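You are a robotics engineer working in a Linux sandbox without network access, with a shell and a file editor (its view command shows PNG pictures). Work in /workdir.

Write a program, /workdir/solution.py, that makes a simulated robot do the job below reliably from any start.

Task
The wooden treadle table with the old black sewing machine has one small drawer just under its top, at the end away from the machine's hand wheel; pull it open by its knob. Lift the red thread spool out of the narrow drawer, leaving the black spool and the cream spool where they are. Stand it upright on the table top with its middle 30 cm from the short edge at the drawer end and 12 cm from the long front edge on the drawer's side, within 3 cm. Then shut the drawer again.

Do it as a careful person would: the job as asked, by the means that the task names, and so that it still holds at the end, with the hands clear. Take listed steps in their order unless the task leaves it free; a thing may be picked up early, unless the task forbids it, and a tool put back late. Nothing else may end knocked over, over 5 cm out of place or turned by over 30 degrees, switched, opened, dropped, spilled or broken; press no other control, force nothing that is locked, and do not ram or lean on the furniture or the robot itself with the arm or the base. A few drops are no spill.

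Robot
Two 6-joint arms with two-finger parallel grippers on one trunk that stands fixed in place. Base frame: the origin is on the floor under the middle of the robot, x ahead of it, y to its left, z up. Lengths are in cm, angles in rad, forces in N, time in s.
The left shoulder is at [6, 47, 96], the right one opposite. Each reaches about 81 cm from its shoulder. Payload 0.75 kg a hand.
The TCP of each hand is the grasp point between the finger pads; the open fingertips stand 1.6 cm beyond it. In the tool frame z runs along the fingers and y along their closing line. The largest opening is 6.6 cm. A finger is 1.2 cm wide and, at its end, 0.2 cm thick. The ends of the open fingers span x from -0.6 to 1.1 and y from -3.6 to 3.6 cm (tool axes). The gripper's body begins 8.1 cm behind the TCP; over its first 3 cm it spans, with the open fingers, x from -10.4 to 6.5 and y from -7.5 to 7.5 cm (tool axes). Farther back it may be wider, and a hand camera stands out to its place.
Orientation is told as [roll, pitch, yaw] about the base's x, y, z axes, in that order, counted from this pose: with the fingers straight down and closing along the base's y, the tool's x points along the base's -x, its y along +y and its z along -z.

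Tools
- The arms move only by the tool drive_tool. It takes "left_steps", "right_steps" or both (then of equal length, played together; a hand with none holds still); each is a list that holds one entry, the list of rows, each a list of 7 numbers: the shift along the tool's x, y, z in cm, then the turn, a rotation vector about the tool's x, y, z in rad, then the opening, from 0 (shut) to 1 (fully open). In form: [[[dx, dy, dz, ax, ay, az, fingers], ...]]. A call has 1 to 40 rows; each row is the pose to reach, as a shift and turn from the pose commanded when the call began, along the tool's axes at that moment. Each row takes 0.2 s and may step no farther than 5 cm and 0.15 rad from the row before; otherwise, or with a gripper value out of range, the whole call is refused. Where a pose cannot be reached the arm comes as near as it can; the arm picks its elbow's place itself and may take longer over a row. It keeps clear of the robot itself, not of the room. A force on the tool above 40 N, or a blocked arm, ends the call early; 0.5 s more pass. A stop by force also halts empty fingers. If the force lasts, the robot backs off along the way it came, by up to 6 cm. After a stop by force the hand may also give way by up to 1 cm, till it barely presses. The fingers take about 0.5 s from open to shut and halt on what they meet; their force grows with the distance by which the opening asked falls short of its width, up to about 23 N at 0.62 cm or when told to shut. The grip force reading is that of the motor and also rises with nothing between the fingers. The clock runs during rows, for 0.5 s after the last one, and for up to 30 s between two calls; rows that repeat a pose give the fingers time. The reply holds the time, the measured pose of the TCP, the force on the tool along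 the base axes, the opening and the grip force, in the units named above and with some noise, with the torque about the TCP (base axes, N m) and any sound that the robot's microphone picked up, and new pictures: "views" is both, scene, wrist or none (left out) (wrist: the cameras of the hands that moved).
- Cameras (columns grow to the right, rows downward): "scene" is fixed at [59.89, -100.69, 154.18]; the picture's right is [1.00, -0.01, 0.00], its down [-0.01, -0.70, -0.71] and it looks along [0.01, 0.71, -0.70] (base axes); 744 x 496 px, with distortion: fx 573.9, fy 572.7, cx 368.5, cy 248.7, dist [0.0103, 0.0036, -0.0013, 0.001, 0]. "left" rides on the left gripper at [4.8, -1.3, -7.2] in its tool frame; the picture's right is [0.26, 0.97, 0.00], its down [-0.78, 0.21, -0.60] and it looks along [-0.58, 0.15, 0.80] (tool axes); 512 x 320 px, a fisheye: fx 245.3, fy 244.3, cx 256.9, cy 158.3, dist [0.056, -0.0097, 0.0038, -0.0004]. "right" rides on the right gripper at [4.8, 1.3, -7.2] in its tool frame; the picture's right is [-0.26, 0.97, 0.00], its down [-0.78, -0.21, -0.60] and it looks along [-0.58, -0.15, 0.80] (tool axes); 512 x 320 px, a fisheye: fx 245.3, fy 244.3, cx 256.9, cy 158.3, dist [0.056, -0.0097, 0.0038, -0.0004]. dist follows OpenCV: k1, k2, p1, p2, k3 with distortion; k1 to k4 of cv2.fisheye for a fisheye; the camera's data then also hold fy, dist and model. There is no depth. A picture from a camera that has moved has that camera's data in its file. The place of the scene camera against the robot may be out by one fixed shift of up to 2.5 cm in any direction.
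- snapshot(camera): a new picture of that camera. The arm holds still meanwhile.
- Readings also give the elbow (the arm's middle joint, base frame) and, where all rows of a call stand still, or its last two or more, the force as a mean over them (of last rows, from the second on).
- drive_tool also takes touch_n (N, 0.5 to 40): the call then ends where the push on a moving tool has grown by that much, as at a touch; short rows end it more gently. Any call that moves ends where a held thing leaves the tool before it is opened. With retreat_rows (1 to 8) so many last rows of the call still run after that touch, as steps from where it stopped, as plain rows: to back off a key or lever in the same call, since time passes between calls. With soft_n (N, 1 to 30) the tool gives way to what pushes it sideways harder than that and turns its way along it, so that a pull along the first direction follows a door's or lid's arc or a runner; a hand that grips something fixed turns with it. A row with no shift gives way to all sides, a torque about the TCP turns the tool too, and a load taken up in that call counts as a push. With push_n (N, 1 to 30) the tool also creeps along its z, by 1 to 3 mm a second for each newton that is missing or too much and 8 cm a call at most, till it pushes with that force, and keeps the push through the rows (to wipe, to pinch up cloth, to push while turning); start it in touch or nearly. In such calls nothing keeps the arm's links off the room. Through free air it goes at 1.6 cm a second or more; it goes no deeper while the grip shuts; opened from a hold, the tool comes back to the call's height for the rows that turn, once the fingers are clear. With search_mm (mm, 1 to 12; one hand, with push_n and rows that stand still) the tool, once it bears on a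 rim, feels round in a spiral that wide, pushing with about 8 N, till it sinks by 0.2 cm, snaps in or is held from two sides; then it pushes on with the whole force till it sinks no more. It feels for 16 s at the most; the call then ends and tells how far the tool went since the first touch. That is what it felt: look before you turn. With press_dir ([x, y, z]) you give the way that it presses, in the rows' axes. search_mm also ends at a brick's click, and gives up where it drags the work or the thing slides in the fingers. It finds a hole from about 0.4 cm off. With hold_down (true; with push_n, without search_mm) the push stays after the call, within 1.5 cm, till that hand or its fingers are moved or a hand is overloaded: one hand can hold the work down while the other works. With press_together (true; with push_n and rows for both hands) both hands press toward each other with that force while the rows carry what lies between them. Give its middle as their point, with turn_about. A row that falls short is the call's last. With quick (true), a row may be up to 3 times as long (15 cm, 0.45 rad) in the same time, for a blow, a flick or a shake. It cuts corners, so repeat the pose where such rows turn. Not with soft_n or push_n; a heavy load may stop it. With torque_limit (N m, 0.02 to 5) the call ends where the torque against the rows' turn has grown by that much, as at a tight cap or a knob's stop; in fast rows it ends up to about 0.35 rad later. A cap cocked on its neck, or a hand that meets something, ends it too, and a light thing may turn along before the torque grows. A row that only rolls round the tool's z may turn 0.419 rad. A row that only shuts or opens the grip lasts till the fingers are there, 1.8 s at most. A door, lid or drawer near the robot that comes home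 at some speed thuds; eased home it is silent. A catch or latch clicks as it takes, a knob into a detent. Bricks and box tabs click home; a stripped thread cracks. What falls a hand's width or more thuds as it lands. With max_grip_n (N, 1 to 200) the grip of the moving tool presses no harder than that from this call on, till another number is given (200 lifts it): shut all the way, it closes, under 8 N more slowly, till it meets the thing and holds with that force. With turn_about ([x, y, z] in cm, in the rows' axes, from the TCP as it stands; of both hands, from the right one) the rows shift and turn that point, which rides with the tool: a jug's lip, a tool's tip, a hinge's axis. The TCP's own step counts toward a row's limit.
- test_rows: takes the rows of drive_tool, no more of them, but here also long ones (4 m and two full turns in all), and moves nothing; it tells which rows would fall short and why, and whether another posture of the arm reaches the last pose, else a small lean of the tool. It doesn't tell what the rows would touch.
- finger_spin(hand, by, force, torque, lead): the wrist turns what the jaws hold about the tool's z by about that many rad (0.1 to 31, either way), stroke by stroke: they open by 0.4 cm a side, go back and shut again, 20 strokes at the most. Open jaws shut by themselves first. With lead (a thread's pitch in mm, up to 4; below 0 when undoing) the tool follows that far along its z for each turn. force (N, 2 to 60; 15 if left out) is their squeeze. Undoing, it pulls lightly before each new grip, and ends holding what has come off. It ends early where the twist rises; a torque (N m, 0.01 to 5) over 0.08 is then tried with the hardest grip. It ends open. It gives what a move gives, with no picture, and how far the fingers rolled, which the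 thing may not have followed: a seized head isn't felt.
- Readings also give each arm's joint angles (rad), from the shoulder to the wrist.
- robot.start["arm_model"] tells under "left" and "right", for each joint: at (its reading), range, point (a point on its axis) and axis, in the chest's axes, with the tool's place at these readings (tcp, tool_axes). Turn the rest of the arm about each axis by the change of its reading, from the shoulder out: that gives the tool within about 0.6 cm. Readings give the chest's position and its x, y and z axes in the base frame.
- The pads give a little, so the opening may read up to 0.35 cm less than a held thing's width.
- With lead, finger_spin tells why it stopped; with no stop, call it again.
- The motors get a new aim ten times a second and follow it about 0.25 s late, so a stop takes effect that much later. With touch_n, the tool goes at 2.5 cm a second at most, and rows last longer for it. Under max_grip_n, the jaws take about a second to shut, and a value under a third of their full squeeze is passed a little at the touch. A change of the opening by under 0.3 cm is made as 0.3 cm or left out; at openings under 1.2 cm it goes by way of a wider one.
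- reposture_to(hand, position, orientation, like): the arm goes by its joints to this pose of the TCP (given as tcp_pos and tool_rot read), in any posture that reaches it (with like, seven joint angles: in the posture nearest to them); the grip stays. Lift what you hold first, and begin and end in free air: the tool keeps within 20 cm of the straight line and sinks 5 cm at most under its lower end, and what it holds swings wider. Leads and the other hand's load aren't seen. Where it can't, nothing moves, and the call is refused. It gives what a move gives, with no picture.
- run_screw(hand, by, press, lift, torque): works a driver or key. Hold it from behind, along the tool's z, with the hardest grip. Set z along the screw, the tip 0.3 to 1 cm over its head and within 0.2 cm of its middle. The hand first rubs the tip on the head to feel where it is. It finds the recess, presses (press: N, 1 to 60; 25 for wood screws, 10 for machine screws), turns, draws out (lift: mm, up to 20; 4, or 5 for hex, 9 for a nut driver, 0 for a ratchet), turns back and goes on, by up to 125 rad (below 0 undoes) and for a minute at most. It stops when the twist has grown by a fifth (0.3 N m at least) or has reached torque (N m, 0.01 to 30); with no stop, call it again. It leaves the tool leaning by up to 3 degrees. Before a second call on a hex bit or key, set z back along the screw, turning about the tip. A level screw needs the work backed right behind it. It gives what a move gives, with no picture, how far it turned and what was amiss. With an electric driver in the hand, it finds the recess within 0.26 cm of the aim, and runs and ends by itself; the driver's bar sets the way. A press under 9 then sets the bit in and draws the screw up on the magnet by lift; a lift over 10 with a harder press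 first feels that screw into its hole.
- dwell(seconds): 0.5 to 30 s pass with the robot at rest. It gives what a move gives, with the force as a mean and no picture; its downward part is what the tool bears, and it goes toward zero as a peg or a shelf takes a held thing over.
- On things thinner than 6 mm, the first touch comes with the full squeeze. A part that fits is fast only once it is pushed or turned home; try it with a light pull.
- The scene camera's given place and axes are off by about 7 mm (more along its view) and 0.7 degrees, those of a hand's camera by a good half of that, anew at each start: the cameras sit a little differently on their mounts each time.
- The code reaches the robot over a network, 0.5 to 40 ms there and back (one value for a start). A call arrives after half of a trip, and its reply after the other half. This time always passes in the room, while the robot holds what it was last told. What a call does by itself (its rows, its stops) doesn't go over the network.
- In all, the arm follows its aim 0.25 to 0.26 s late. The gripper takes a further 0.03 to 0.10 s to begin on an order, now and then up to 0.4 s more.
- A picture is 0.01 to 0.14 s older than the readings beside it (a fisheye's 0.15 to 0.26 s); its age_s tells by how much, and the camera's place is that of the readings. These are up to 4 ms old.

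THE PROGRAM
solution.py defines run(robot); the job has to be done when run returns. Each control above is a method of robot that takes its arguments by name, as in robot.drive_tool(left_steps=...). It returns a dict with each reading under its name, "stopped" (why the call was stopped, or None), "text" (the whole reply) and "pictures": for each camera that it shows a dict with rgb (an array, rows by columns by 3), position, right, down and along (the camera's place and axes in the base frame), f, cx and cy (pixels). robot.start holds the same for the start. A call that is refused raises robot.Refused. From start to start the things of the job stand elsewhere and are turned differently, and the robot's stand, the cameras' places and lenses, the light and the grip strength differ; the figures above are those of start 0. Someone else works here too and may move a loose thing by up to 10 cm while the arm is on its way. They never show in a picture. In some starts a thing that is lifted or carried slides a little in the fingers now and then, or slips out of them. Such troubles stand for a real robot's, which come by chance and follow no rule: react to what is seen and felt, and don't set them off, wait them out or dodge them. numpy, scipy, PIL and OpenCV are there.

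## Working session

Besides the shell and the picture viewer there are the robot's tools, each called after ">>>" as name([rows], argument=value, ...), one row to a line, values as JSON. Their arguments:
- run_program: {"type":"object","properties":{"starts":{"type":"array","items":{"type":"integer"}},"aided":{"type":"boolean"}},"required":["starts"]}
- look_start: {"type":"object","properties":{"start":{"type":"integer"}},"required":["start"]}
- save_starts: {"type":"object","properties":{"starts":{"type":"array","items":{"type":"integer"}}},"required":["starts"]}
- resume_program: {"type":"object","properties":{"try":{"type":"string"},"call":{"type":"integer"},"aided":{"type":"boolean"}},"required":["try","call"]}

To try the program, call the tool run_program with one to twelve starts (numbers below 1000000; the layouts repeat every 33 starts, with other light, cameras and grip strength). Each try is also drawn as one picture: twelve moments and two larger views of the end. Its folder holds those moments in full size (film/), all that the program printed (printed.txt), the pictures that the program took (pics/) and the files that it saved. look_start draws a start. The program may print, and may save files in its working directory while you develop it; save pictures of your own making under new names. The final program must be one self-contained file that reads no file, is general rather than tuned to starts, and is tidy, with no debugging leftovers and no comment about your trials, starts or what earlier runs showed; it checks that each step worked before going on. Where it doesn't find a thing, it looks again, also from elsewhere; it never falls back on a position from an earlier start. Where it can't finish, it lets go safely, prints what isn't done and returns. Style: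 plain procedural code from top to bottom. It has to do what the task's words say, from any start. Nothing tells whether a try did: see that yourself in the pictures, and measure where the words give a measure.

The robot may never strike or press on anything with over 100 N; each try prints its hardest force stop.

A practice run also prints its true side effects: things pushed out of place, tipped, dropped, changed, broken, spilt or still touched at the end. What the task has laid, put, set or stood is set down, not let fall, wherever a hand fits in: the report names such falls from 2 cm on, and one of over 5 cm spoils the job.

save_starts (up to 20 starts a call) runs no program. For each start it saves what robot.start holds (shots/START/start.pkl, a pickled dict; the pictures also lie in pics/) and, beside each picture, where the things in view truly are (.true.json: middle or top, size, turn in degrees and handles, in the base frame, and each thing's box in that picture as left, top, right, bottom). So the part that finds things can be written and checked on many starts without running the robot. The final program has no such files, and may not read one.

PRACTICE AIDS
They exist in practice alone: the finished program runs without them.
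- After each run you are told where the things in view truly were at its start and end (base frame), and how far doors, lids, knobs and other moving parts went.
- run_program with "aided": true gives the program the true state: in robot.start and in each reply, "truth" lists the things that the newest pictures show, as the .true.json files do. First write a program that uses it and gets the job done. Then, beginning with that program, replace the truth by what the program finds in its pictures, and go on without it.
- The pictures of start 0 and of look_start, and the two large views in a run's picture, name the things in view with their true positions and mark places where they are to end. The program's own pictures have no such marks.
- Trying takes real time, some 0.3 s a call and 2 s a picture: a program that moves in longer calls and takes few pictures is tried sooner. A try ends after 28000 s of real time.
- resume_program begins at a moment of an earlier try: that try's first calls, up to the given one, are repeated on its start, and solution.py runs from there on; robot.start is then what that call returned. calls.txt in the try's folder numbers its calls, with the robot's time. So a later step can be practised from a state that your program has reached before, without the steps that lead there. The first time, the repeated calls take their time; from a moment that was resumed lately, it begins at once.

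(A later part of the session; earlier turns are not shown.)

View /workdir/runs/046_start107/film.png

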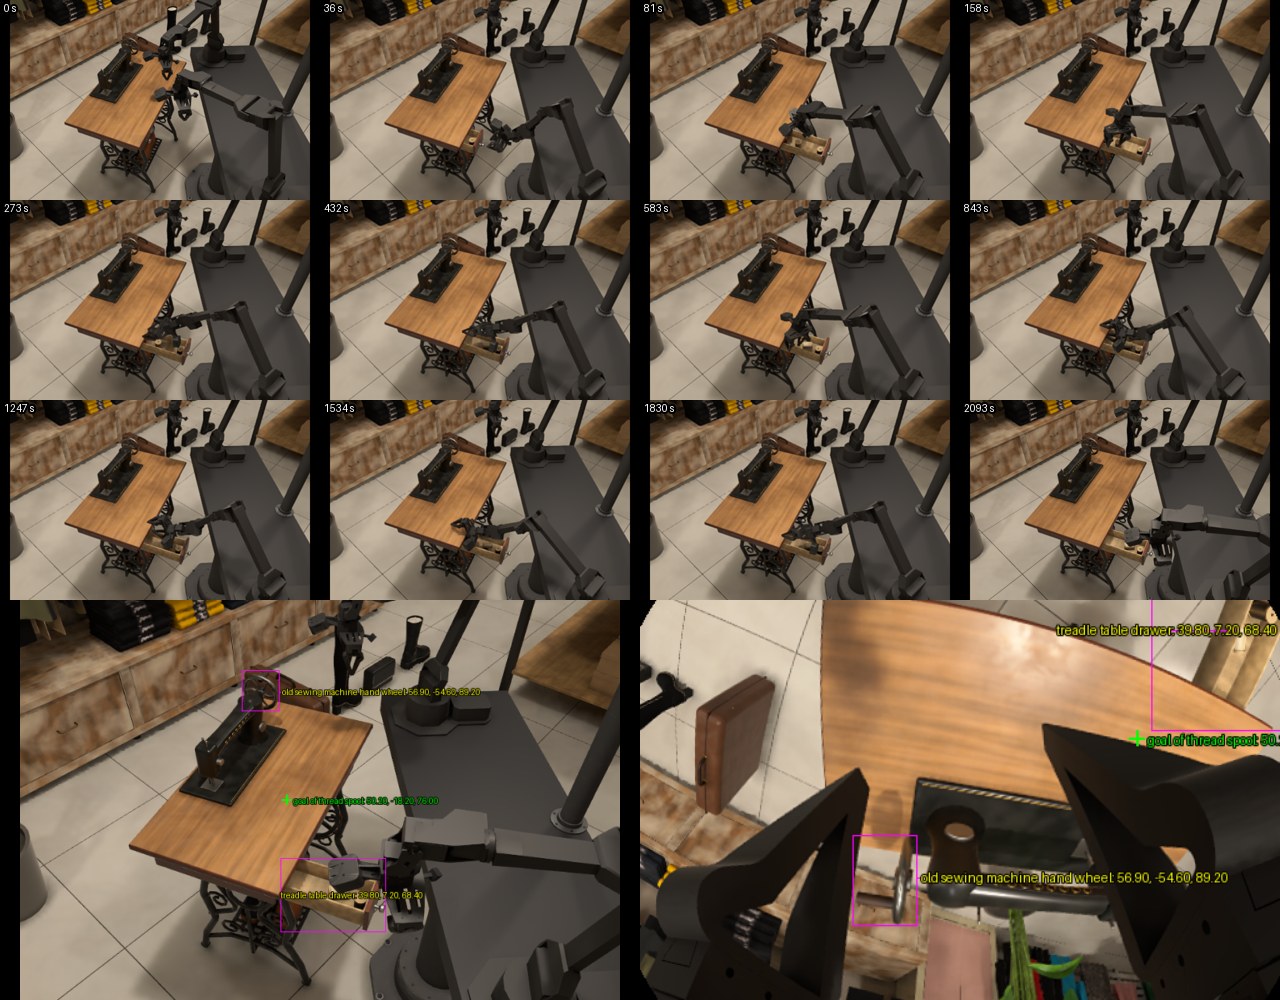

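```bash
cd /workdir && wc -l src/*.py && cat src/g_job.py
```

```text
  107 src/a_base.py
  118 src/b_arm.py
  131 src/c_shape.py
  228 src/d_see.py
  121 src/d_spools.py
  381 src/e_move.py
  353 src/f_spool.py
  196 src/f_stroke.py
   80 src/g_job.py
   39 src/z_dev.py
 1754 total
# ---------------------------------------------------------------- the job

def move_drawer(robot, world, target):
    for _ in range(6):
        if abs(world['pulled'] - target) < 0.4:
            return
        slide_drawer(robot, world, target)
    raise Unfinished('the drawer did not go all the way')


def best_plan(world, plan):
    """The better of the two arms' plans: the arm's name, the room that the plan has, and its other parts."""
    arms = world['arms']
    plans = {name: plan(world, arms[name]) for name in HANDS}
    name = max(HANDS, key=lambda name: plans[name][0] + 0.1 * (name == world['working']) - 0.25 * arms[name]['misses'])
    return name, *plans[name][1:]


def bring_spool(robot, world):
    """Look for the red spool and coax or carry it on, till it is seen to stand at its place."""
    wanted_room = 0.3
    for _ in range(30):
        find_red(robot, world, (-1)**world['dead ends'])
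        dev_mark(world)  # DEV
        middle, axis = red = world['red']
        if on_top(red) and upright(axis) and np.linalg.norm(middle[:2] - GOAL) < 2:
            return
        in_drawer = upright(axis) and not on_top(red)
        name, room, row = (None, -1, None) if in_drawer and middle[0] > 1.5 else best_plan(world, plan_pinch)
        if in_drawer and room < wanted_room:
            if world['pulled'] < DRAWER_TRAVEL - 0.6:
                move_drawer(robot, world, DRAWER_TRAVEL)
                continue
            stroking, leeway, gain, kind, figures = best_plan(world, plan_stroke)
            note('coax choice', stroking, leeway, gain, figures)  # DEV
            if (gain > 0.3 and leeway > -0.05) or (room < 0 and gain > 0.1 and leeway > -0.2):
                stroke(robot, world, use_arm(robot, world, stroking), kind, figures)
                world['dead ends'] = 0
                continue
        if room < -0.2:
            world['dead ends'], world['caution'] = world['dead ends'] + 1, 0.0
            if world['dead ends'] > 5:
                raise Unfinished('there is no room to take the red spool')
            continue
        arm = use_arm(robot, world, name)
        if pinch(robot, world, arm, row):
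            stand_spool(robot, world, arm)
        else:
            wanted_room, arm['misses'] = wanted_room + 0.15, arm['misses'] + 1
    raise Unfinished('the red spool did not get to its place')


def run(robot):
    world = {'pulled': 0.0, 'others': [], 'red': None, 'working': None, 'caution': 0.0, 'dead ends': 0,
             'state': np.zeros(len(FIRST_DOUBT)), 'covariance': np.diag(FIRST_DOUBT**2),
             'arms': {name: new_arm(robot, name) for name in HANDS}}
    steps_left = ['open the drawer', 'stand the red spool at its place', 'shut the drawer']
    try:
        dev_truth(robot, world, None, '')  # DEV
        locate_table(robot, world)
        move_drawer(robot, world, DRAWER_TRAVEL)
        steps_left.pop(0)
        bring_spool(robot, world)
        steps_left.pop(0)
        world['others'] = []
        move_drawer(robot, world, 0.0)
        steps_left = ['make sure that the red spool is still at its place']
        bring_spool(robot, world)
        print('Done: the red spool stands at its place and the drawer is shut.')
    except (Unfinished, robot.Refused) as reason:
        print(f"Stopped because {reason}. Not done: {'; '.join(steps_left)}.")
    if world['working']:
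        arm = world['arms'][world['working']]
        with suppress(robot.Refused):
            if arm['held']:
                set_down(robot, world, arm)
            set_fingers(robot, arm, FULL_OPENING)
            park(robot, arm)
```

```bash
cd /workdir && cat src/f_spool.py
```

```text
# ---------------------------------------------------------------- looking for the red spool

def gather_views(robot, world, arm, vantages):
    return [view for view in (look_from(robot, world, arm, *vantage) for vantage in vantages) if view]


def survey_drawer(robot, world, arm, aside):
    """Look into the drawer from several sides and note the spools in it. Returns the red one, or None."""
    def stretch(first, last):
        return [(u, DRAWER_V + v, w) for u in np.linspace(first, last, 5) for v in (-3, 0, 3) for w in (-8.5, -4.3)]

    front, top_edge = DRAWER_FRONT + 1 - world['pulled'], [(0, -5, 0), (0, -18, 0)]
    views = gather_views(robot, world, arm, [((-9, DRAWER_V - 3 * aside, 13), stretch(front, -3) + top_edge),
                                             ((-18, DRAWER_V + 3 * aside, 12), stretch(front + 2, 1) + top_edge),
                                             ((-13 - aside, DRAWER_V + 2, 3.5), stretch(-7, 7)),
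                                             ((-12 + aside, DRAWER_V - 2.5, 3.0), stretch(-5, 7))])
    if not views:
        return None
    found = sorted(find_standing(world, views), key=lambda fit: fit[2])
    world['others'] = [fit[0] for fit in sorted(found, key=lambda fit: -fit[1]) if not is_red(fit)][:2]
    fits = found[-1:] + [find_red_on(world, views, drawer_grid(world, DRAWER_FLOOR, 0.5), world['others'])]
    red = max(fits, key=lambda fit: likelihood(fit) * is_red(fit))
    note('red in drawer', *[np.r_[s[0], s[1], a, b] for s, a, b in fits])  # DEV
    return red[0] if is_red(red) else None


def survey_top(robot, world, arm, aside):
    """Look over the table's top from two sides. Returns the red spool, or None."""
    sights = [(0, 0, 0), (0, -15, 0), (0, -30, 0), (12, 0, 0), (6, -18, 2), (12, -12, 2), (12, -24, 2), (*GOAL, 2), (14, -36, 2)]
    views = gather_views(robot, world, arm, [((-7, -18 - 4 * aside, 17), sights), ((-7 + 3 * aside, -9, 19), sights)])
    if not views:
        return None
    red = find_red_on(world, views, level_grid((1.5, -50), (22, -1.5), 0.0, 0.5), [])
    note('red on top', np.r_[red[0][0], red[0][1], red[1:]])  # DEV
    return red[0] if is_red(red) else None


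def find_red(robot, world, side):
    """Find the red spool, first where it was last, then elsewhere and from other sides."""
    surveys = [survey_top, survey_drawer] if on_top(world['red']) else [survey_drawer, survey_top]
    for aside in (side, -side):
        for survey in surveys:
            red = survey(robot, world, world['arms'][world['working']], aside)
            if red:
                world['red'] = right_way_up(red, world['red'])
                return
    raise Unfinished('the red spool was not found')


def right_way_up(spool, before):
    """The spool with its axis toward the end that belongs on top; one that fell has that end farther off."""
    if upright(spool[1]) or before is None:
        return spool
    toward_top = spool[0] - before[0] if upright(before[1]) else before[1]
    return spool[0], spool[1] * np.copysign(1, spool[1] @ toward_top)


def on_top(spool):
    return spool is not None and spool[0][2] > 0


def unchanged(world, view):
    """Whether the view has the spools where they were. It refines the red one's place."""
    red, others = world['red'], world['others']
    points = spool_points(red, levels=(-1.5, 0, 1.5, 2.5))
    showing = clear_in(view, pixels(view, view['eye'], points)) & ~hidden(world, view['eye'][0], points, others)
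    if showing.mean() > 0.5:
        red, score, _ = refine_spool(world, [view], red, others, 0.7)
        note('red again', np.r_[red[0], red[0][:2] - world['red'][0][:2], score, showing.mean()])  # DEV
        if score < 9:
            return False
        red = world['red'][0] + ramp(score, 10, 25) * (red[0] - world['red'][0]), red[1]
    world['red'] = red
    stranger = best_spool(world, [view], drawer_grid(world, STANDING_LEVEL, 0.3), UP, [red, *others], 3.5)
    if stranger[1] > 7: note('red stranger', stranger[0][0], stranger[1])  # DEV
    return on_top(red) or stranger[1] < 16


# ---------------------------------------------------------------- taking and carrying the spool

CARRY_HEIGHT = 3.6
HEADINGS = np.arange(-174.0, 175, 12)
SPOTS = np.array([[u, v] for u in (5.0, 8.0, GOAL[0]) for v in np.linspace(-10, GOAL[1], 6)])


def search(merit, bounds, rounds=24):
    """The best row of figures within these bounds, found by breeding random ones, and its merit."""
    rng, (low, high) = np.random.default_rng(0), np.array(bounds, float).T
    rows = rng.uniform(low, high, (300, len(low)))
    merits = merit(rows)
    for i in range(rounds):
        best = np.argsort(-merits)[:max(12, 30 - i)]
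        a, b, c, d = rng.choice(best, (4, 60))
        parents = np.where((merits[a] > merits[b])[:, None], rows[a], rows[b])
        change = rng.uniform(0.3, 1, (60, 1)) * (rows[c] - rows[d]) + rng.normal(size=parents.shape) * (high - low) * 0.07 * 0.9**i
        fresh = np.clip(parents + change, low, high)
        rows, merits = np.vstack([rows[best], fresh]), np.r_[merits[best], merit(fresh)]
    return rows[np.argmax(merits)], merits.max()


def ease_at(world, arm, pitch):
    """How easily the arm holds a spool at each of the spots and headings, with its fingers leaning by pitch."""
    points = np.repeat(np.c_[SPOTS, np.full(len(SPOTS), CARRY_HEIGHT + 1)], len(HEADINGS), axis=0)
    poses = placing(FINGERTIP, attitude(np.tile(HEADINGS, len(SPOTS)), pitch), points)
    return arm_ease(world, arm, poses).reshape(len(SPOTS), -1)


def ease_onward(world):
    """How easily the arm that best reaches the goal, which is the last spot, takes a spool from each of the spots."""
    return max((ease_at(world, arm, 45).max(1) for arm in world['arms'].values()), key=lambda ease: ease[-1])


def ease_to_stand_up(world, axes):
    """How easily an arm stands up a spool that lies at each of the spots along each of these axes."""
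    eases = np.max([ease_at(world, arm, 45) for arm in world['arms'].values()], axis=0)
    return [np.interp(heading_of(-axes), HEADINGS, ease, period=360) for ease in eases]


def backed_off(poses, way):
    return poses[0] + way * unit(UP - poses[1][..., 2]), poses[1]


def pinch_poses(spool, rows):
    """Poses that pinch the spool, and the shifts by which the hand gets clear of the top's edge from there."""
    heading, pitch, roll, along, _, inset, aside, back, rise = rows.T
    grip = np.c_[0.3 - 0.08 * inset, aside, 1.6 - inset]
    poses = placing(grip, attitude(heading, pitch, roll), spool[0] + along[:, None] * spool[1])
    return poses, rise[:, None] * UP - back[:, None] * level_way(heading)


def pinch_room(world, arm, spool, rows):
    """The least room that the hand and the spool have on the way in and out, and the arm's ease."""
    poses, out = pinch_poses(spool, rows)
    hand = spread_out(poses, hand_points(arm['name'], rows[:, 4]))
    slim, whole = spool_points(spool, SPOOL_RADIUS - 1.0, (-1.5, 0, 2.0)), spool_points(spool)
    stand = backed_off(shifted(poses, out), 4.5)
    gaps = [spools_gap(hand + shift[:, None], [spool]) for shift in (0 * out, 0.5 * out, out, stand[0] - poses[0])]
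    for shift in (0 * out, 0.5 * (stand[0] - poses[0] + out), stand[0] - poses[0]):
        gaps += [room_gap(world, hand + shift[:, None]), 0.8 * spools_gap(hand + shift[:, None], world['others'])]
    for share, lift in ((0.3, 0), (0.65, 0), (1, 0), (1, 1.2), (1, 2.8), (1, 5)):
        shift = (share * out + lift * UP)[:, None]
        gaps += [room_gap(world, hand + shift), 0.8 * spools_gap(hand + shift, world['others']),
                 room_gap(world, slim + shift), 1.5 * spools_gap(whole + shift, world['others'])]
    lifted = lifted_out(spool, poses, out)
    return np.min(gaps, axis=0), np.min([arm_ease(world, arm, each) for each in (poses, stand, lifted)], axis=0)


def lifted_out(spool, poses, out):
    return poses[0] + out * [1, 1, 0] + (CARRY_HEIGHT - spool[0][2]) * UP, poses[1]


def by_its_ends(axis):
    """Whether the fingers close on the ends of a spool that has this axis in the tool's frame."""
    return abs(axis[..., 1]) > 0.7


def seen_from(pose, spool):
    """The spool's middle and axis in the frame of a tool whose fingers have closed on it."""
    axis = spool[1] @ pose[1]
    return (spool[0] - pose[0]) @ pose[1] * [1, 0, 1], unit(axis * ([0, 1, 0] if by_its_ends(axis) else [1, 0, 1]))


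def resting_pitches(axis):
    """The fingers' lean at which a held spool with this axis stands, and that at which it lies."""
    standing = np.where(by_its_ends(axis), 90, np.degrees(np.arctan2(-axis[..., 0], -axis[..., 2])))
    return standing, standing % 180 - 90


def pinch_choices(spool):
    """Ranges of heading, pitch, roll, place along the spool and opening, one set for each way to take it."""
    if upright(spool[1]):
        return [[headings, leans, (0, 0), (-1.2, 1.6), (3.7, 5.6)]
                for headings in ((-150, -30), (-45, 45), (30, 150)) for leans in ((-45, 0), (0, 60))]
    ways = heading_of(spool[1]) + np.array([[-10, 10], [170, 190]])
    return ([[headings, leans, (-25, 25), (-2.1, 2.1), (3.7, 5.6)]
             for headings in ways for leans in ((-50, -28), (-28, 15), (15, 40), (40, 50))]
            + [[headings + 90, (-45, 50), (0, 0), (0, 0), (6.0, FULL_OPENING)] for headings in ways])


def plan_pinch(world, arm):
    """The best pinch of the red spool for this arm: its merit, its room and its row of figures.

    A lying spool that can't be stood up from a pinch is taken so that it can be laid down more handily.
    """
    spool, pitches = world['red'], np.arange(-45, 61, 7.5)
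    reach = np.array([ease_at(world, arm, pitch).max(1) for pitch in pitches])
    to_goal, to_spot = reach[:, -1], np.minimum(reach, ease_onward(world)).max(1)

    def merit(rows):
        _, _, roll, along, _, inset, _, back, _ = rows.T
        poses, (room, ease) = pinch_poses(spool, rows)[0], pinch_room(world, arm, spool, rows)
        stands = ((spread_out(poses, BODY[arm['name']]) - spool[0]) @ spool[1]).min(1) > 1 - SPOOL_HEIGHT / 2
        lean = np.where(stands, *resting_pitches(spool[1] @ poses[1]))
        ease = np.minimum(ease, np.interp(lean, pitches, to_spot) - 0.3)
        firm = 0.15 * np.minimum(inset, 1.0) - 0.09 * np.maximum(abs(along), 0.3) - 0.01 * back
        firm += 0.1 * ramp(lean, -5, 25) - 0.002 * abs(roll)
        direct = (0.2 + on_top(spool)) * ramp(np.interp(lean, pitches, to_goal), 0.3, 1.5)
        direct = np.where(stands, direct, -float(on_top(spool) or upright(spool[1])))
        return np.interp(room, (-5, 0, 0.4, 1), (-10, 0, 0.4, 0.7)) + np.minimum(ease - 1, 0) + firm + direct

    rest, best = [(0.4, 1.8), (-0.3, 0.3), (0, 7), (1, 6)], (-np.inf, -1.0, None)
    for row, value in sorted((search(merit, choice + rest) for choice in pinch_choices(spool)), key=lambda plan: -plan[1]):
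        if value < max(best[0], -1.5):
            break
        (positions, axes), out = pinch_poses(spool, row[None])
        pose, (room, ease) = (positions[0], axes[0]), pinch_room(world, arm, spool, row[None])
        onward = plan_stand(world, arm, lifted_out(spool, pose, out[0]), seen_from(pose, spool))[2]
        note('pinch plan', arm['name'], value, room[0], ease[0], onward, row)  # DEV
        value += min(onward - 0.7, 0)
        if value > best[0]:
            best = value, min(room[0], ease[0], onward), row
    return best


def holding(arm):
    """Whether the fingers are shut on something as wide as the spool."""
    return arm['held'] and abs(arm['width'] + 0.3 - (SPOOL_HEIGHT if by_its_ends(arm['held'][1]) else 2 * SPOOL_RADIUS)) < 0.7


def pinch(robot, world, arm, row):
    """Take the red spool and lift it. Returns whether the hand has it."""
    def way_in(gone):
        """The pose this far from the grip: first clear of the top's edge, then backed off."""
        (positions, axes), out = pinch_poses(world['red'], row[None])
        return backed_off((positions[0] + min(gone, corner) * unit(out[0]), axes[0]), max(gone - corner, 0))

    opening, corner, tips = row[4], np.hypot(*row[-2:]), hand_points(arm['name'], 2.5)
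    near = next(gone for gone in np.arange(0.6, 12, 0.3) if spools_gap(carry(way_in(gone), tips), [world['red']]) > 0.8)
    arm['opening'] = FULL_OPENING
    if not unchanged(world, approach(robot, world, arm, way_in(corner + 4.5))):
        return False
    set_fingers(robot, arm, opening)
    go(robot, world, arm, [way_in(max(near, corner)), way_in(near)], 1.0)
    settle(robot, world, arm, way_in(near))
    if unchanged(world, look(robot, world, arm)):
        if feel_toward(robot, world, arm, [way_in(corner)] * int(near > corner + 0.3) + [way_in(0)], 0.6):
            settle(robot, world, arm, way_in(0), tries=2, learn=0.3)
            dev_truth(robot, world, arm, 'at grip')  # DEV
            set_fingers(robot, arm, 0.0)
            arm['held'] = seen_from(tool_pose(world, arm), world['red'])
    note('pinched', arm['width'])  # DEV
    if holding(arm):
        go(robot, world, arm, [way_in(corner)], 0.8)
    if not holding(arm):
        arm['held'] = None
        set_fingers(robot, arm, opening)
        go(robot, world, arm, [way_in(corner), way_in(corner + 4.5)], 0.8)
        return False
    go(robot, world, arm, [raised(way_in(corner), way_in(0)[0][2] + CARRY_HEIGHT - world['red'][0][2])], 0.8)
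    return True


def spool_in_hand(robot, world, arm):
    """Look how the spool sits in the fingers: it may have slid or swung about their closing line."""
    view = new_view(robot.snapshot(camera=arm['name'])['pictures'][arm['name']])
    cover_fingers(view, arm['mount'], arm['width'])
    pose, held = tool_pose(world, arm), arm['held']
    view['eye'] = chain(pose, arm['mount'])
    near_end = SPOOL_HEIGHT / 2 * np.sign((arm['mount'][0] - held[0]) @ held[1])

    def placed(rows):
        axes = turn(rows[:, 3:] * [0, 1, 0]) @ held[1]
        return held[0] + rows[:, :3] + near_end * (held[1] - axes), axes

    def merit(rows):
        middles, axes = placed(rows)
        signs = [spool_signs(world, view, carry(pose, middles), axes @ pose[1].T, [], reach) for reach in (3, 8)]
        return np.sum(signs, axis=(0, 1)) / 2 - 2 * np.linalg.norm(rows[:, :3], axis=1) - 15 * abs(rows[:, 3])

    row, score = max((search(merit, np.outer([-size, -0.3, -size, -0.4 * size], [1, -1])) for size in (0.5, 2.0)),
                     key=lambda fit: fit[1])
    note('in hand', held[0], held[1], row, score, merit(np.zeros((1, 4))))  # DEV
    keep(kind='held', hand=arm['name'], mount=arm['mount'], width=arm['width'], pose=pose, held=held, new=tuple(part[0] for part in placed(row[None])))  # DEV
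    return tuple(part[0] for part in placed(row[None])) if score > 10 else held


def carrying_poses(pose, held, spot, axes, count):
    """Poses that take the held spool low over the drawer and the top to the spot, where the tool has these axes."""
    middle = carry(pose, held[0])
    corners = np.array([middle, [max(middle[0], 3), middle[1], CARRY_HEIGHT], [*spot, CARRY_HEIGHT]])
    gone = np.r_[0, np.cumsum(np.linalg.norm(np.diff(corners, axis=0), axis=1) + 1e-3)]
    shares = np.linspace(0, 1, count + 1)[1:]
    points = np.stack([np.interp(shares * gone[-1], gone, part) for part in corners.T], -1)
    turns = shares[:, None] * turn_of(axes @ pose[1].T)[..., None, :]
    return placing(held[0], turn(turns.reshape(-1, 3)) @ pose[1], np.broadcast_to(points, turns.shape).reshape(-1, 3))


def plan_stand(world, arm, pose, held):
    """The spot and the tool's axes for setting the held spool down, and the ease of the way there.

    If it can't be stood at the goal, it is stood, or else laid, where it can be taken again.
    """
    best, points = (-np.inf, GOAL, pose[1], -1.0), hand_points(arm['name'], 4.5)[::3]
    for pitch, stands in zip(resting_pitches(held[1]), (True, False)):
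        if abs(pitch) > 70:
            continue
        choices = attitude(HEADINGS, pitch)
        swing = np.linalg.norm(turn_of(choices @ pose[1].T), axis=1)
        for spot, onward in zip(SPOTS, ease_onward(world) if stands else ease_to_stand_up(world, choices @ held[1])):
            poses = carrying_poses(pose, held, spot, choices, 8)
            ease = np.minimum(arm_ease(world, arm, poses), room_gap(world, spread_out(poses, points)) / 1.5)
            resting = placing(held[0], choices, [*spot, half_height(choices[0] @ held[1])])
            ease = np.minimum(ease.reshape(len(choices), 8).min(1), room_gap(world, spread_out(resting, points)) / 0.7)
            miss = np.linalg.norm(spot - GOAL)
            merit = 3 * np.minimum(ease - 0.6, 0) + 0.2 * np.minimum(ease, 2) - 0.1 * swing + np.minimum(onward - 1.5, 0)
            merit += (miss == 0 if stands else -2) - 0.02 * miss
            if merit.max() > best[0]:
                best = merit.max(), spot, choices[np.argmax(merit)], ease[np.argmax(merit)]
    return best[1:]


def stand_spool(robot, world, arm):
    """Carry the held spool over the top, more slowly once the arm was stopped, set it down there and let go."""
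    pace = 1.0
    for _ in range(8):
        if not holding(arm):
            break
        held = arm['held'] = spool_in_hand(robot, world, arm)
        pose = tool_pose(world, arm)
        spot, axes, ease = plan_stand(world, arm, pose, held)
        note('stand plan', spot, axes[:, 2], 'ease', ease, 'axis', axes @ held[1])  # DEV
        way = np.linalg.norm(carry(pose, held[0]) - [*spot, CARRY_HEIGHT])
        if ease < 0 or (way < 1.0 and np.linalg.norm(axes[2] - pose[1][2]) < 0.14):
            break
        count = 2 + int((way / 1.2 + np.linalg.norm(turn_of(axes @ pose[1].T)) / 0.1) / pace)
        if follow(robot, arm, readings_for(world, arm, carrying_poses(pose, held, spot, axes, count))):
            pace = 0.4
        middle, axis = carry(tool_pose(world, arm), held[0]), axes @ held[1]
        if middle[0] > 0:
            world['red'] = middle * [1, 1, 0] + half_height(axis) * UP, axis
        note('carried', middle, arm['width'], pace)  # DEV
        dev_truth(robot, world, arm, 'carried')  # DEV
    set_down(robot, world, arm)


def set_down(robot, world, arm):
    """Lower the held spool, if it is still there, till it rests on what is under it; then let go and back off."""
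    pose, width = tool_pose(world, arm), arm['width']
    if holding(arm):
        middle, axis = chain(pose, arm['held'])
        support = 0.0 if middle[0] > 0 else DRAWER_FLOOR
        resting = shifted(pose, (support + half_height(axis) - middle[2]) * UP)
        for _ in range(5):
            if tool_pose(world, arm)[0][2] > resting[0][2] + 0.6:
                go(robot, world, arm, [shifted(resting, 0.4 * UP)], 0.4)
        feel_toward(robot, world, arm, [shifted(resting, -0.45 * UP)], 0.3)
        dev_truth(robot, world, arm, 'set')  # DEV
    arm['held'] = None
    for wider in (0.8, 2.2):
        set_fingers(robot, arm, min(width + wider, FULL_OPENING))
    go(robot, world, arm, [backed_off(tool_pose(world, arm), 5.3)], 1.0)
```

```bash
cd /workdir && cat src/f_stroke.py
```

```text
# ---------------------------------------------------------------- coaxing the spool out of a tight place

LANE = WALL_INNER - SPOOL_RADIUS
FLAT_PITCH = 65.5
OPEN_FINGERS = np.vstack([(FINGER + [0, FULL_OPENING / 2, 0]) * [1, side, 1] for side in (-1, 1)])


def walls(world):
    """The side walls and the front wall: the way to each, and how far that way a spool's middle can be."""
    return np.array([[0, 1, 0, LANE + DRAWER_V], [0, -1, 0, LANE - DRAWER_V],
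                     [-1, 0, 0, world['pulled'] - DRAWER_FRONT - SPOOL_RADIUS]])


def wall_gap(wall, middles):
    return wall[3] - middles @ wall[:3]


def crowding(world, middles):
    """The gap that a spool standing at each of these places has to the other spools."""
    gaps = [np.linalg.norm((middles - other[0])[..., :2], axis=-1) - 2 * SPOOL_RADIUS for other in world['others']]
    return np.min([np.full(middles.shape[:-1], 9.0), *gaps], axis=0)


def prospects(world):
    """A function that rates places in the drawer: by the most open place to be reached from there, less the way."""
    step, front = 0.25, DRAWER_FRONT + SPOOL_RADIUS - world['pulled']
    ticks = np.arange(front - 1, 9.0, step), DRAWER_V + np.arange(-LANE, LANE + step, step)
    places = np.stack(np.meshgrid(*ticks, [STANDING_LEVEL], indexing='ij'), -1)[:, :, 0]
    u, beside, crowd = places[..., 0], LANE - abs(places[..., 1] - DRAWER_V), crowding(world, places)
    lengthwise = ramp(-u, 3, 7) * ramp(u - front, 0, 4)
    openness = 10 * np.minimum(np.minimum(beside + 1.2 * lengthwise, 2), np.minimum(0.3 - 0.6 * u, 0.7 * crowd))
    costs, rating = step * np.array([[4, 3, 4], [2.5, 0, 2.5], [1.6, 1, 1.6]]), openness
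    for _ in range(len(u)):
        rating = np.maximum(rating, grey_dilation(rating, structure=-costs) - 2 * np.maximum(0.3 - crowd, 0))
    return lambda middles: map_coordinates(rating, (middles - places[0, 0]).T[:2] / step, order=1, mode='nearest')


def lower_tip(axes):
    """The outer edge of the lower one of the open fingertips, for each of these stacked axes."""
    return FINGERTIP - np.outer(np.sign(axes[:, 2, 1]), [0, FULL_OPENING / 2 + FINGER_SECTIONS[-1, 4], 0])


def stroke_stops(axes, tips, heading, slope):
    """The tool's positions for these places of the lower fingertip, with the ways in and out under the top's edge."""
    outward = -attitude(heading, 90 - slope)[..., 2]
    mouths = [tip + np.clip(tip[:, :1] + 1.5, 2, 10) * outward for tip in (tips[0], tips[-1])]
    stands = [backed_off((mouth, axes), 3.0)[0] for mouth in mouths]
    return placing(lower_tip(axes), axes, [stands[0], mouths[0], *tips, mouths[1], stands[1]])[0]


def hook_stroke(spool, rows):
    """The lower finger's sloping back is laid on the spool's far rim and draws it along.

    Each kind of stroke returns the tool's axes, its stops, the way to press, the spool after it and its worth.
    """
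    heading, pitch, spin, over, lift, slope, veer, length = rows.T
    axes, dip = attitude(heading, pitch, 0, spin), over * np.tan(np.radians(FLAT_PITCH - pitch))
    touch = spool[0] + (SPOOL_RADIUS + over)[:, None] * level_way(heading) + np.outer(SPOOL_HEIGHT / 2 - dip, UP)
    drag = -length[:, None] * level_way(heading + veer)
    tips = [touch + np.outer(dip + lift, UP), touch, touch + drag / 2, touch + drag, touch + drag + np.outer(dip + 0.7, UP)]
    worth = 0.4 * ramp(FLAT_PITCH - pitch, 2, 10) + 0.4 * ramp(over, 0, 0.9) + 0.3 * lift - (veer / 50)**2 - 0.6
    return axes, stroke_stops(axes, tips, heading, slope), -0.45 * UP, (spool[0] + drag, UP), worth


def tilt_stroke(spool, rows):
    """The lower fingertip is set on the spool's near rim and tips it toward the hand like a book."""
    heading, pitch, spin, over, lift, slope, veer = rows.T
    axes, way = attitude(heading, pitch, 0, spin), level_way(heading + veer)
    foot = spool[0] - SPOOL_RADIUS * way - SPOOL_HEIGHT / 2 * UP
    tips = [foot + (over * np.cos(tilt) - SPOOL_HEIGHT * np.sin(tilt))[:, None] * way
            + np.outer(over * np.sin(tilt) + SPOOL_HEIGHT * np.cos(tilt), UP) for tilt in (0, 0.35, 0.7)]
    tips = [tips[0] + np.outer(lift, UP), *tips, tips[2] - way + 0.7 * UP]
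    lying = foot - SPOOL_HEIGHT / 2 * way + SPOOL_RADIUS * UP, -way
    return axes, stroke_stops(axes, tips, heading, slope), -0.3 * UP, lying, 3 * over + lift - (veer / 30)**2 - 2


def roll_stroke(wall, lengthwise, spool, rows):
    """The lower fingertip presses the spool to a wall and rolls it along that."""
    heading, pitch, spin, depth, behind, length, aside, slope, veer = rows.T
    axes, toward, gap = attitude(heading, pitch, 0, spin), wall[:3], wall_gap(wall, spool[0])
    points = spread_out(placing(lower_tip(axes), axes, -np.outer(depth, UP)), OPEN_FINGERS)
    points[np.linalg.norm(points[..., :2], axis=-1) > 4.5] = 9.0
    tips, worth = [], 0.6 * ramp(depth, 0.7, 1.25) + 0.8 * ramp(aside, 0.1, 0.6) - 0.3 * max(gap - 0.8, 0) - 1.3
    for rolled in (0 * length, length / 2, length, length + 0.35):
        along = points @ lengthwise + (rolled - behind)[:, None]
        reach = np.where(abs(along) < SPOOL_RADIUS, points @ toward + np.sqrt(abs(SPOOL_RADIUS**2 - along**2)), -9)
        # Only the finger's inner edge, which is every other point, bites, and only well below the spool's rim.
        biting, touching = np.where(points[..., 2] < -0.45, reach, -9)[:, ::2], np.where(points[..., 2] < 0, reach, -9)
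        ahead = along[np.arange(len(rows)), 2 * biting.argmax(1)]
        worth -= 2 * np.maximum(touching.max(1) - biting.max(1) - 0.08, 0) + 2 * np.maximum(abs(ahead + 0.4) - 0.8, 0)
        shift = np.c_[2 * rolled - behind, gap - biting.max(1), SPOOL_HEIGHT / 2 - depth]
        tips.append(spool[0] + shift @ [lengthwise, toward, UP])
    tips = [tips[0] - np.outer(gap + aside, toward), *tips[:3], tips[2] - np.outer(aside, toward) + 0.5 * UP]
    end = spool[0] + gap * toward + np.outer(length, lengthwise)
    return axes, stroke_stops(axes, tips, heading + veer, slope), 0.85 * toward, (end, UP), worth


def stroke_room(world, arm, axes, stops, press):
    """The least room that the hand has along each stroke, and the arm's ease.

    The fingertips may brush another spool a little toward its wall; the rest of the hand keeps well clear.
    """
    local, others, gaps = hand_points(arm['name'], FULL_OPENING), world['others'], []
    hand, at_tip, at_body = local @ np.swapaxes(axes, 1, 2), local[:, 2] > -2.5, local[:, 2] < -6
    brushed = [(middle + [0, np.copysign(min(LANE - abs(middle[1] - DRAWER_V), 0.6), middle[1] - DRAWER_V), 0], axis)
               for middle, axis in others]
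    # A finger that is laid on a spool can give way to the top's edge; one that reaches down beside it would wedge.
    margin = world['caution'] + (-0.1 if press[2] else 0.1)
    for index in (0, 1, 1.2, 1.4, 1.6, 1.8, 2, 3, 3.5, 4, 4.5, 5, 6, 6.25, 6.5, 7):
        first, share = int(index), index % 1
        points = hand + (stops[first] + share * (stops[first + 1] - stops[first]))[:, None]
        points += 0.4 * (3 <= index <= 5) * press * [1, 1, 0]
        gaps += [room_gap(world, points) - margin - 0.2 * (index < 1.3 or index > 6.4), spools_gap(points[:, at_tip], brushed) + 0.2,
                 spools_gap(points[:, ~at_tip], others), spools_gap(points[:, at_body], others) - 0.45]
        if index <= 2:
            gaps.append(spools_gap(points, [world['red']]) - 0.1)
    return np.min(gaps, axis=0), np.min([arm_ease(world, arm, (stops[i], axes)) for i in (0, 3, 5, 8)], axis=0)


def plan_stroke(world, arm):
    """The best stroke for this arm: its merit, its room, its gain, its kind and its row of figures.

    The spool is tipped over only where nothing else has been found.
    """
    red, rating, best = world['red'], prospects(world), (-np.inf,)
    hook = [(0.3, 1.2), (0.05, 0.6), (3, 45), (-28, 28), (1, 8)]
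    roll = [(0.7, 1.8), (0, 1.8), (0.6, 1.8), (0.15, 0.8)]
    choices = [(hook_stroke, [(-45, 45), (35, 62), (spin, spin), *hook]) for spin in (-90, 90)]
    if world['dead ends'] > 1:
        tilt = [(0.3, 0.8), (0.1, 0.5), (3, 45), (-20, 20)]
        choices += [(tilt_stroke, [(-30, 30), (50, FLAT_PITCH), (spin, spin), *tilt]) for spin in (-90, 90)]
    for wall in walls(world):
        ways = np.cross(UP, wall[:3]) * [[1], [-1]]
        kind = partial(roll_stroke, wall, ways[np.argmax(rating(red[0] + 1.2 * ways))])
        for side in (-1, 1) if wall_gap(wall, red[0]) < 2 else ():
            flat = [(-45, 45), (50, 80), (90 * side - 20, 90 * side + 20), *roll, (0, 30), (-20, 20)]
            steep = [(-120, 120), (-30, 30), (5 * side - 4, 5 * side + 4), *roll, (70, 90), (0, 0)]
            choices.append((kind, flat if red[0][0] > -3 else steep))
    for kind, bounds in choices:
        def merit(rows):
            axes, stops, press, (end, _), worth = kind(red, rows)
            room, ease = stroke_room(world, arm, axes, stops, press)
            bump = np.min([crowding(world, red[0] + share * (end - red[0])) - 0.3 for share in (0.25, 0.5, 0.75, 1)]
                          + [wall_gap(wall, end) for wall in walls(world)], axis=0)
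            gain = rating(end) - rating(red[0][None])
            worth += 0.35 * np.log(np.maximum(gain, 0) + 0.2) + 2 * np.minimum(gain - 0.35, 0) + np.minimum(bump, 0)
            worth += np.interp(room, (-5, 0, 0.3, 1), (-20, 0, 0.5, 0.8))
            return worth + np.minimum(1.5 * ease - 0.7, 0.12 * np.minimum(ease, 1.5) - 0.15)

        row, value = search(merit, bounds, 32)
        axes, stops, press, (end, _), worth = kind(red, row[None])
        room, ease = stroke_room(world, arm, axes, stops, press)
        note('coax plan', arm['name'], len(row), value, 'room', room[0], 'ease', ease[0], 'worth', worth[0], 'end', end[0, :2] - [0, DRAWER_V], row)  # DEV
        if value > best[0]:
            best = value, min(room[0], ease[0]), rating(end)[0] - rating(red[0][None])[0], kind, row
    return best


def without_drift(world, arm, press):
    """The arm yields mostly across its own plane; a press aimed more that way doesn't make the hand drift aside."""
    shoulder = carry(inverse(table_pose(world['state'])), SHOULDER[arm['name']])
    across = unit(np.cross(UP, world['red'][0] - shoulder))
    yielding = across * (across @ press) + 0.08 * press
    return press + np.clip(yielding * (press @ press) / (press @ yielding) - press, -0.6, 0.6)


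def stroke(robot, world, arm, kind, row):
    def stop(index, pressed=False):
        axes, stops, press, _, _ = kind(world['red'], row[None])
        return stops[index, 0] + pressed * without_drift(world, arm, press), axes[0]

    arm['opening'] = FULL_OPENING
    if not unchanged(world, approach(robot, world, arm, stop(0))):
        return
    go(robot, world, arm, [stop(1)], 1.0)
    way_out = [stop(1), stop(0)]
    undisturbed = unchanged(world, look(robot, world, arm))
    if undisturbed and feel_toward(robot, world, arm, [stop(2)], 0.6, 0.45):
        dev_truth(robot, world, arm, 'beside')  # DEV
        go(robot, world, arm, [stop(3), stop(3, True)], 0.2, 0)
        note('  pressed', tool_pose(world, arm)[0] - stop(3)[0], arm['force'])  # DEV
        dev_truth(robot, world, arm, 'pressed')  # DEV
        for index in (4, 5):
            follow(robot, arm, readings_for(world, arm, way_through(stop(index - 1, True), [stop(index, True)], 0.25)), 0)
            note('  dragged', tool_pose(world, arm)[0] - stop(index)[0], arm['force'])  # DEV
            dev_truth(robot, world, arm, 'dragged')  # DEV
        go(robot, world, arm, [stop(6)], 0.3)
        way_out = [stop(7), stop(8)]
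        world['red'] = tuple(part.ravel() for part in kind(world['red'], row[None])[3])
        world['caution'] /= 2
    elif undisturbed:
        world['caution'] += 0.08
    go(robot, world, arm, way_out, 0.7)
    dev_truth(robot, world, arm, 'out')  # DEV
```

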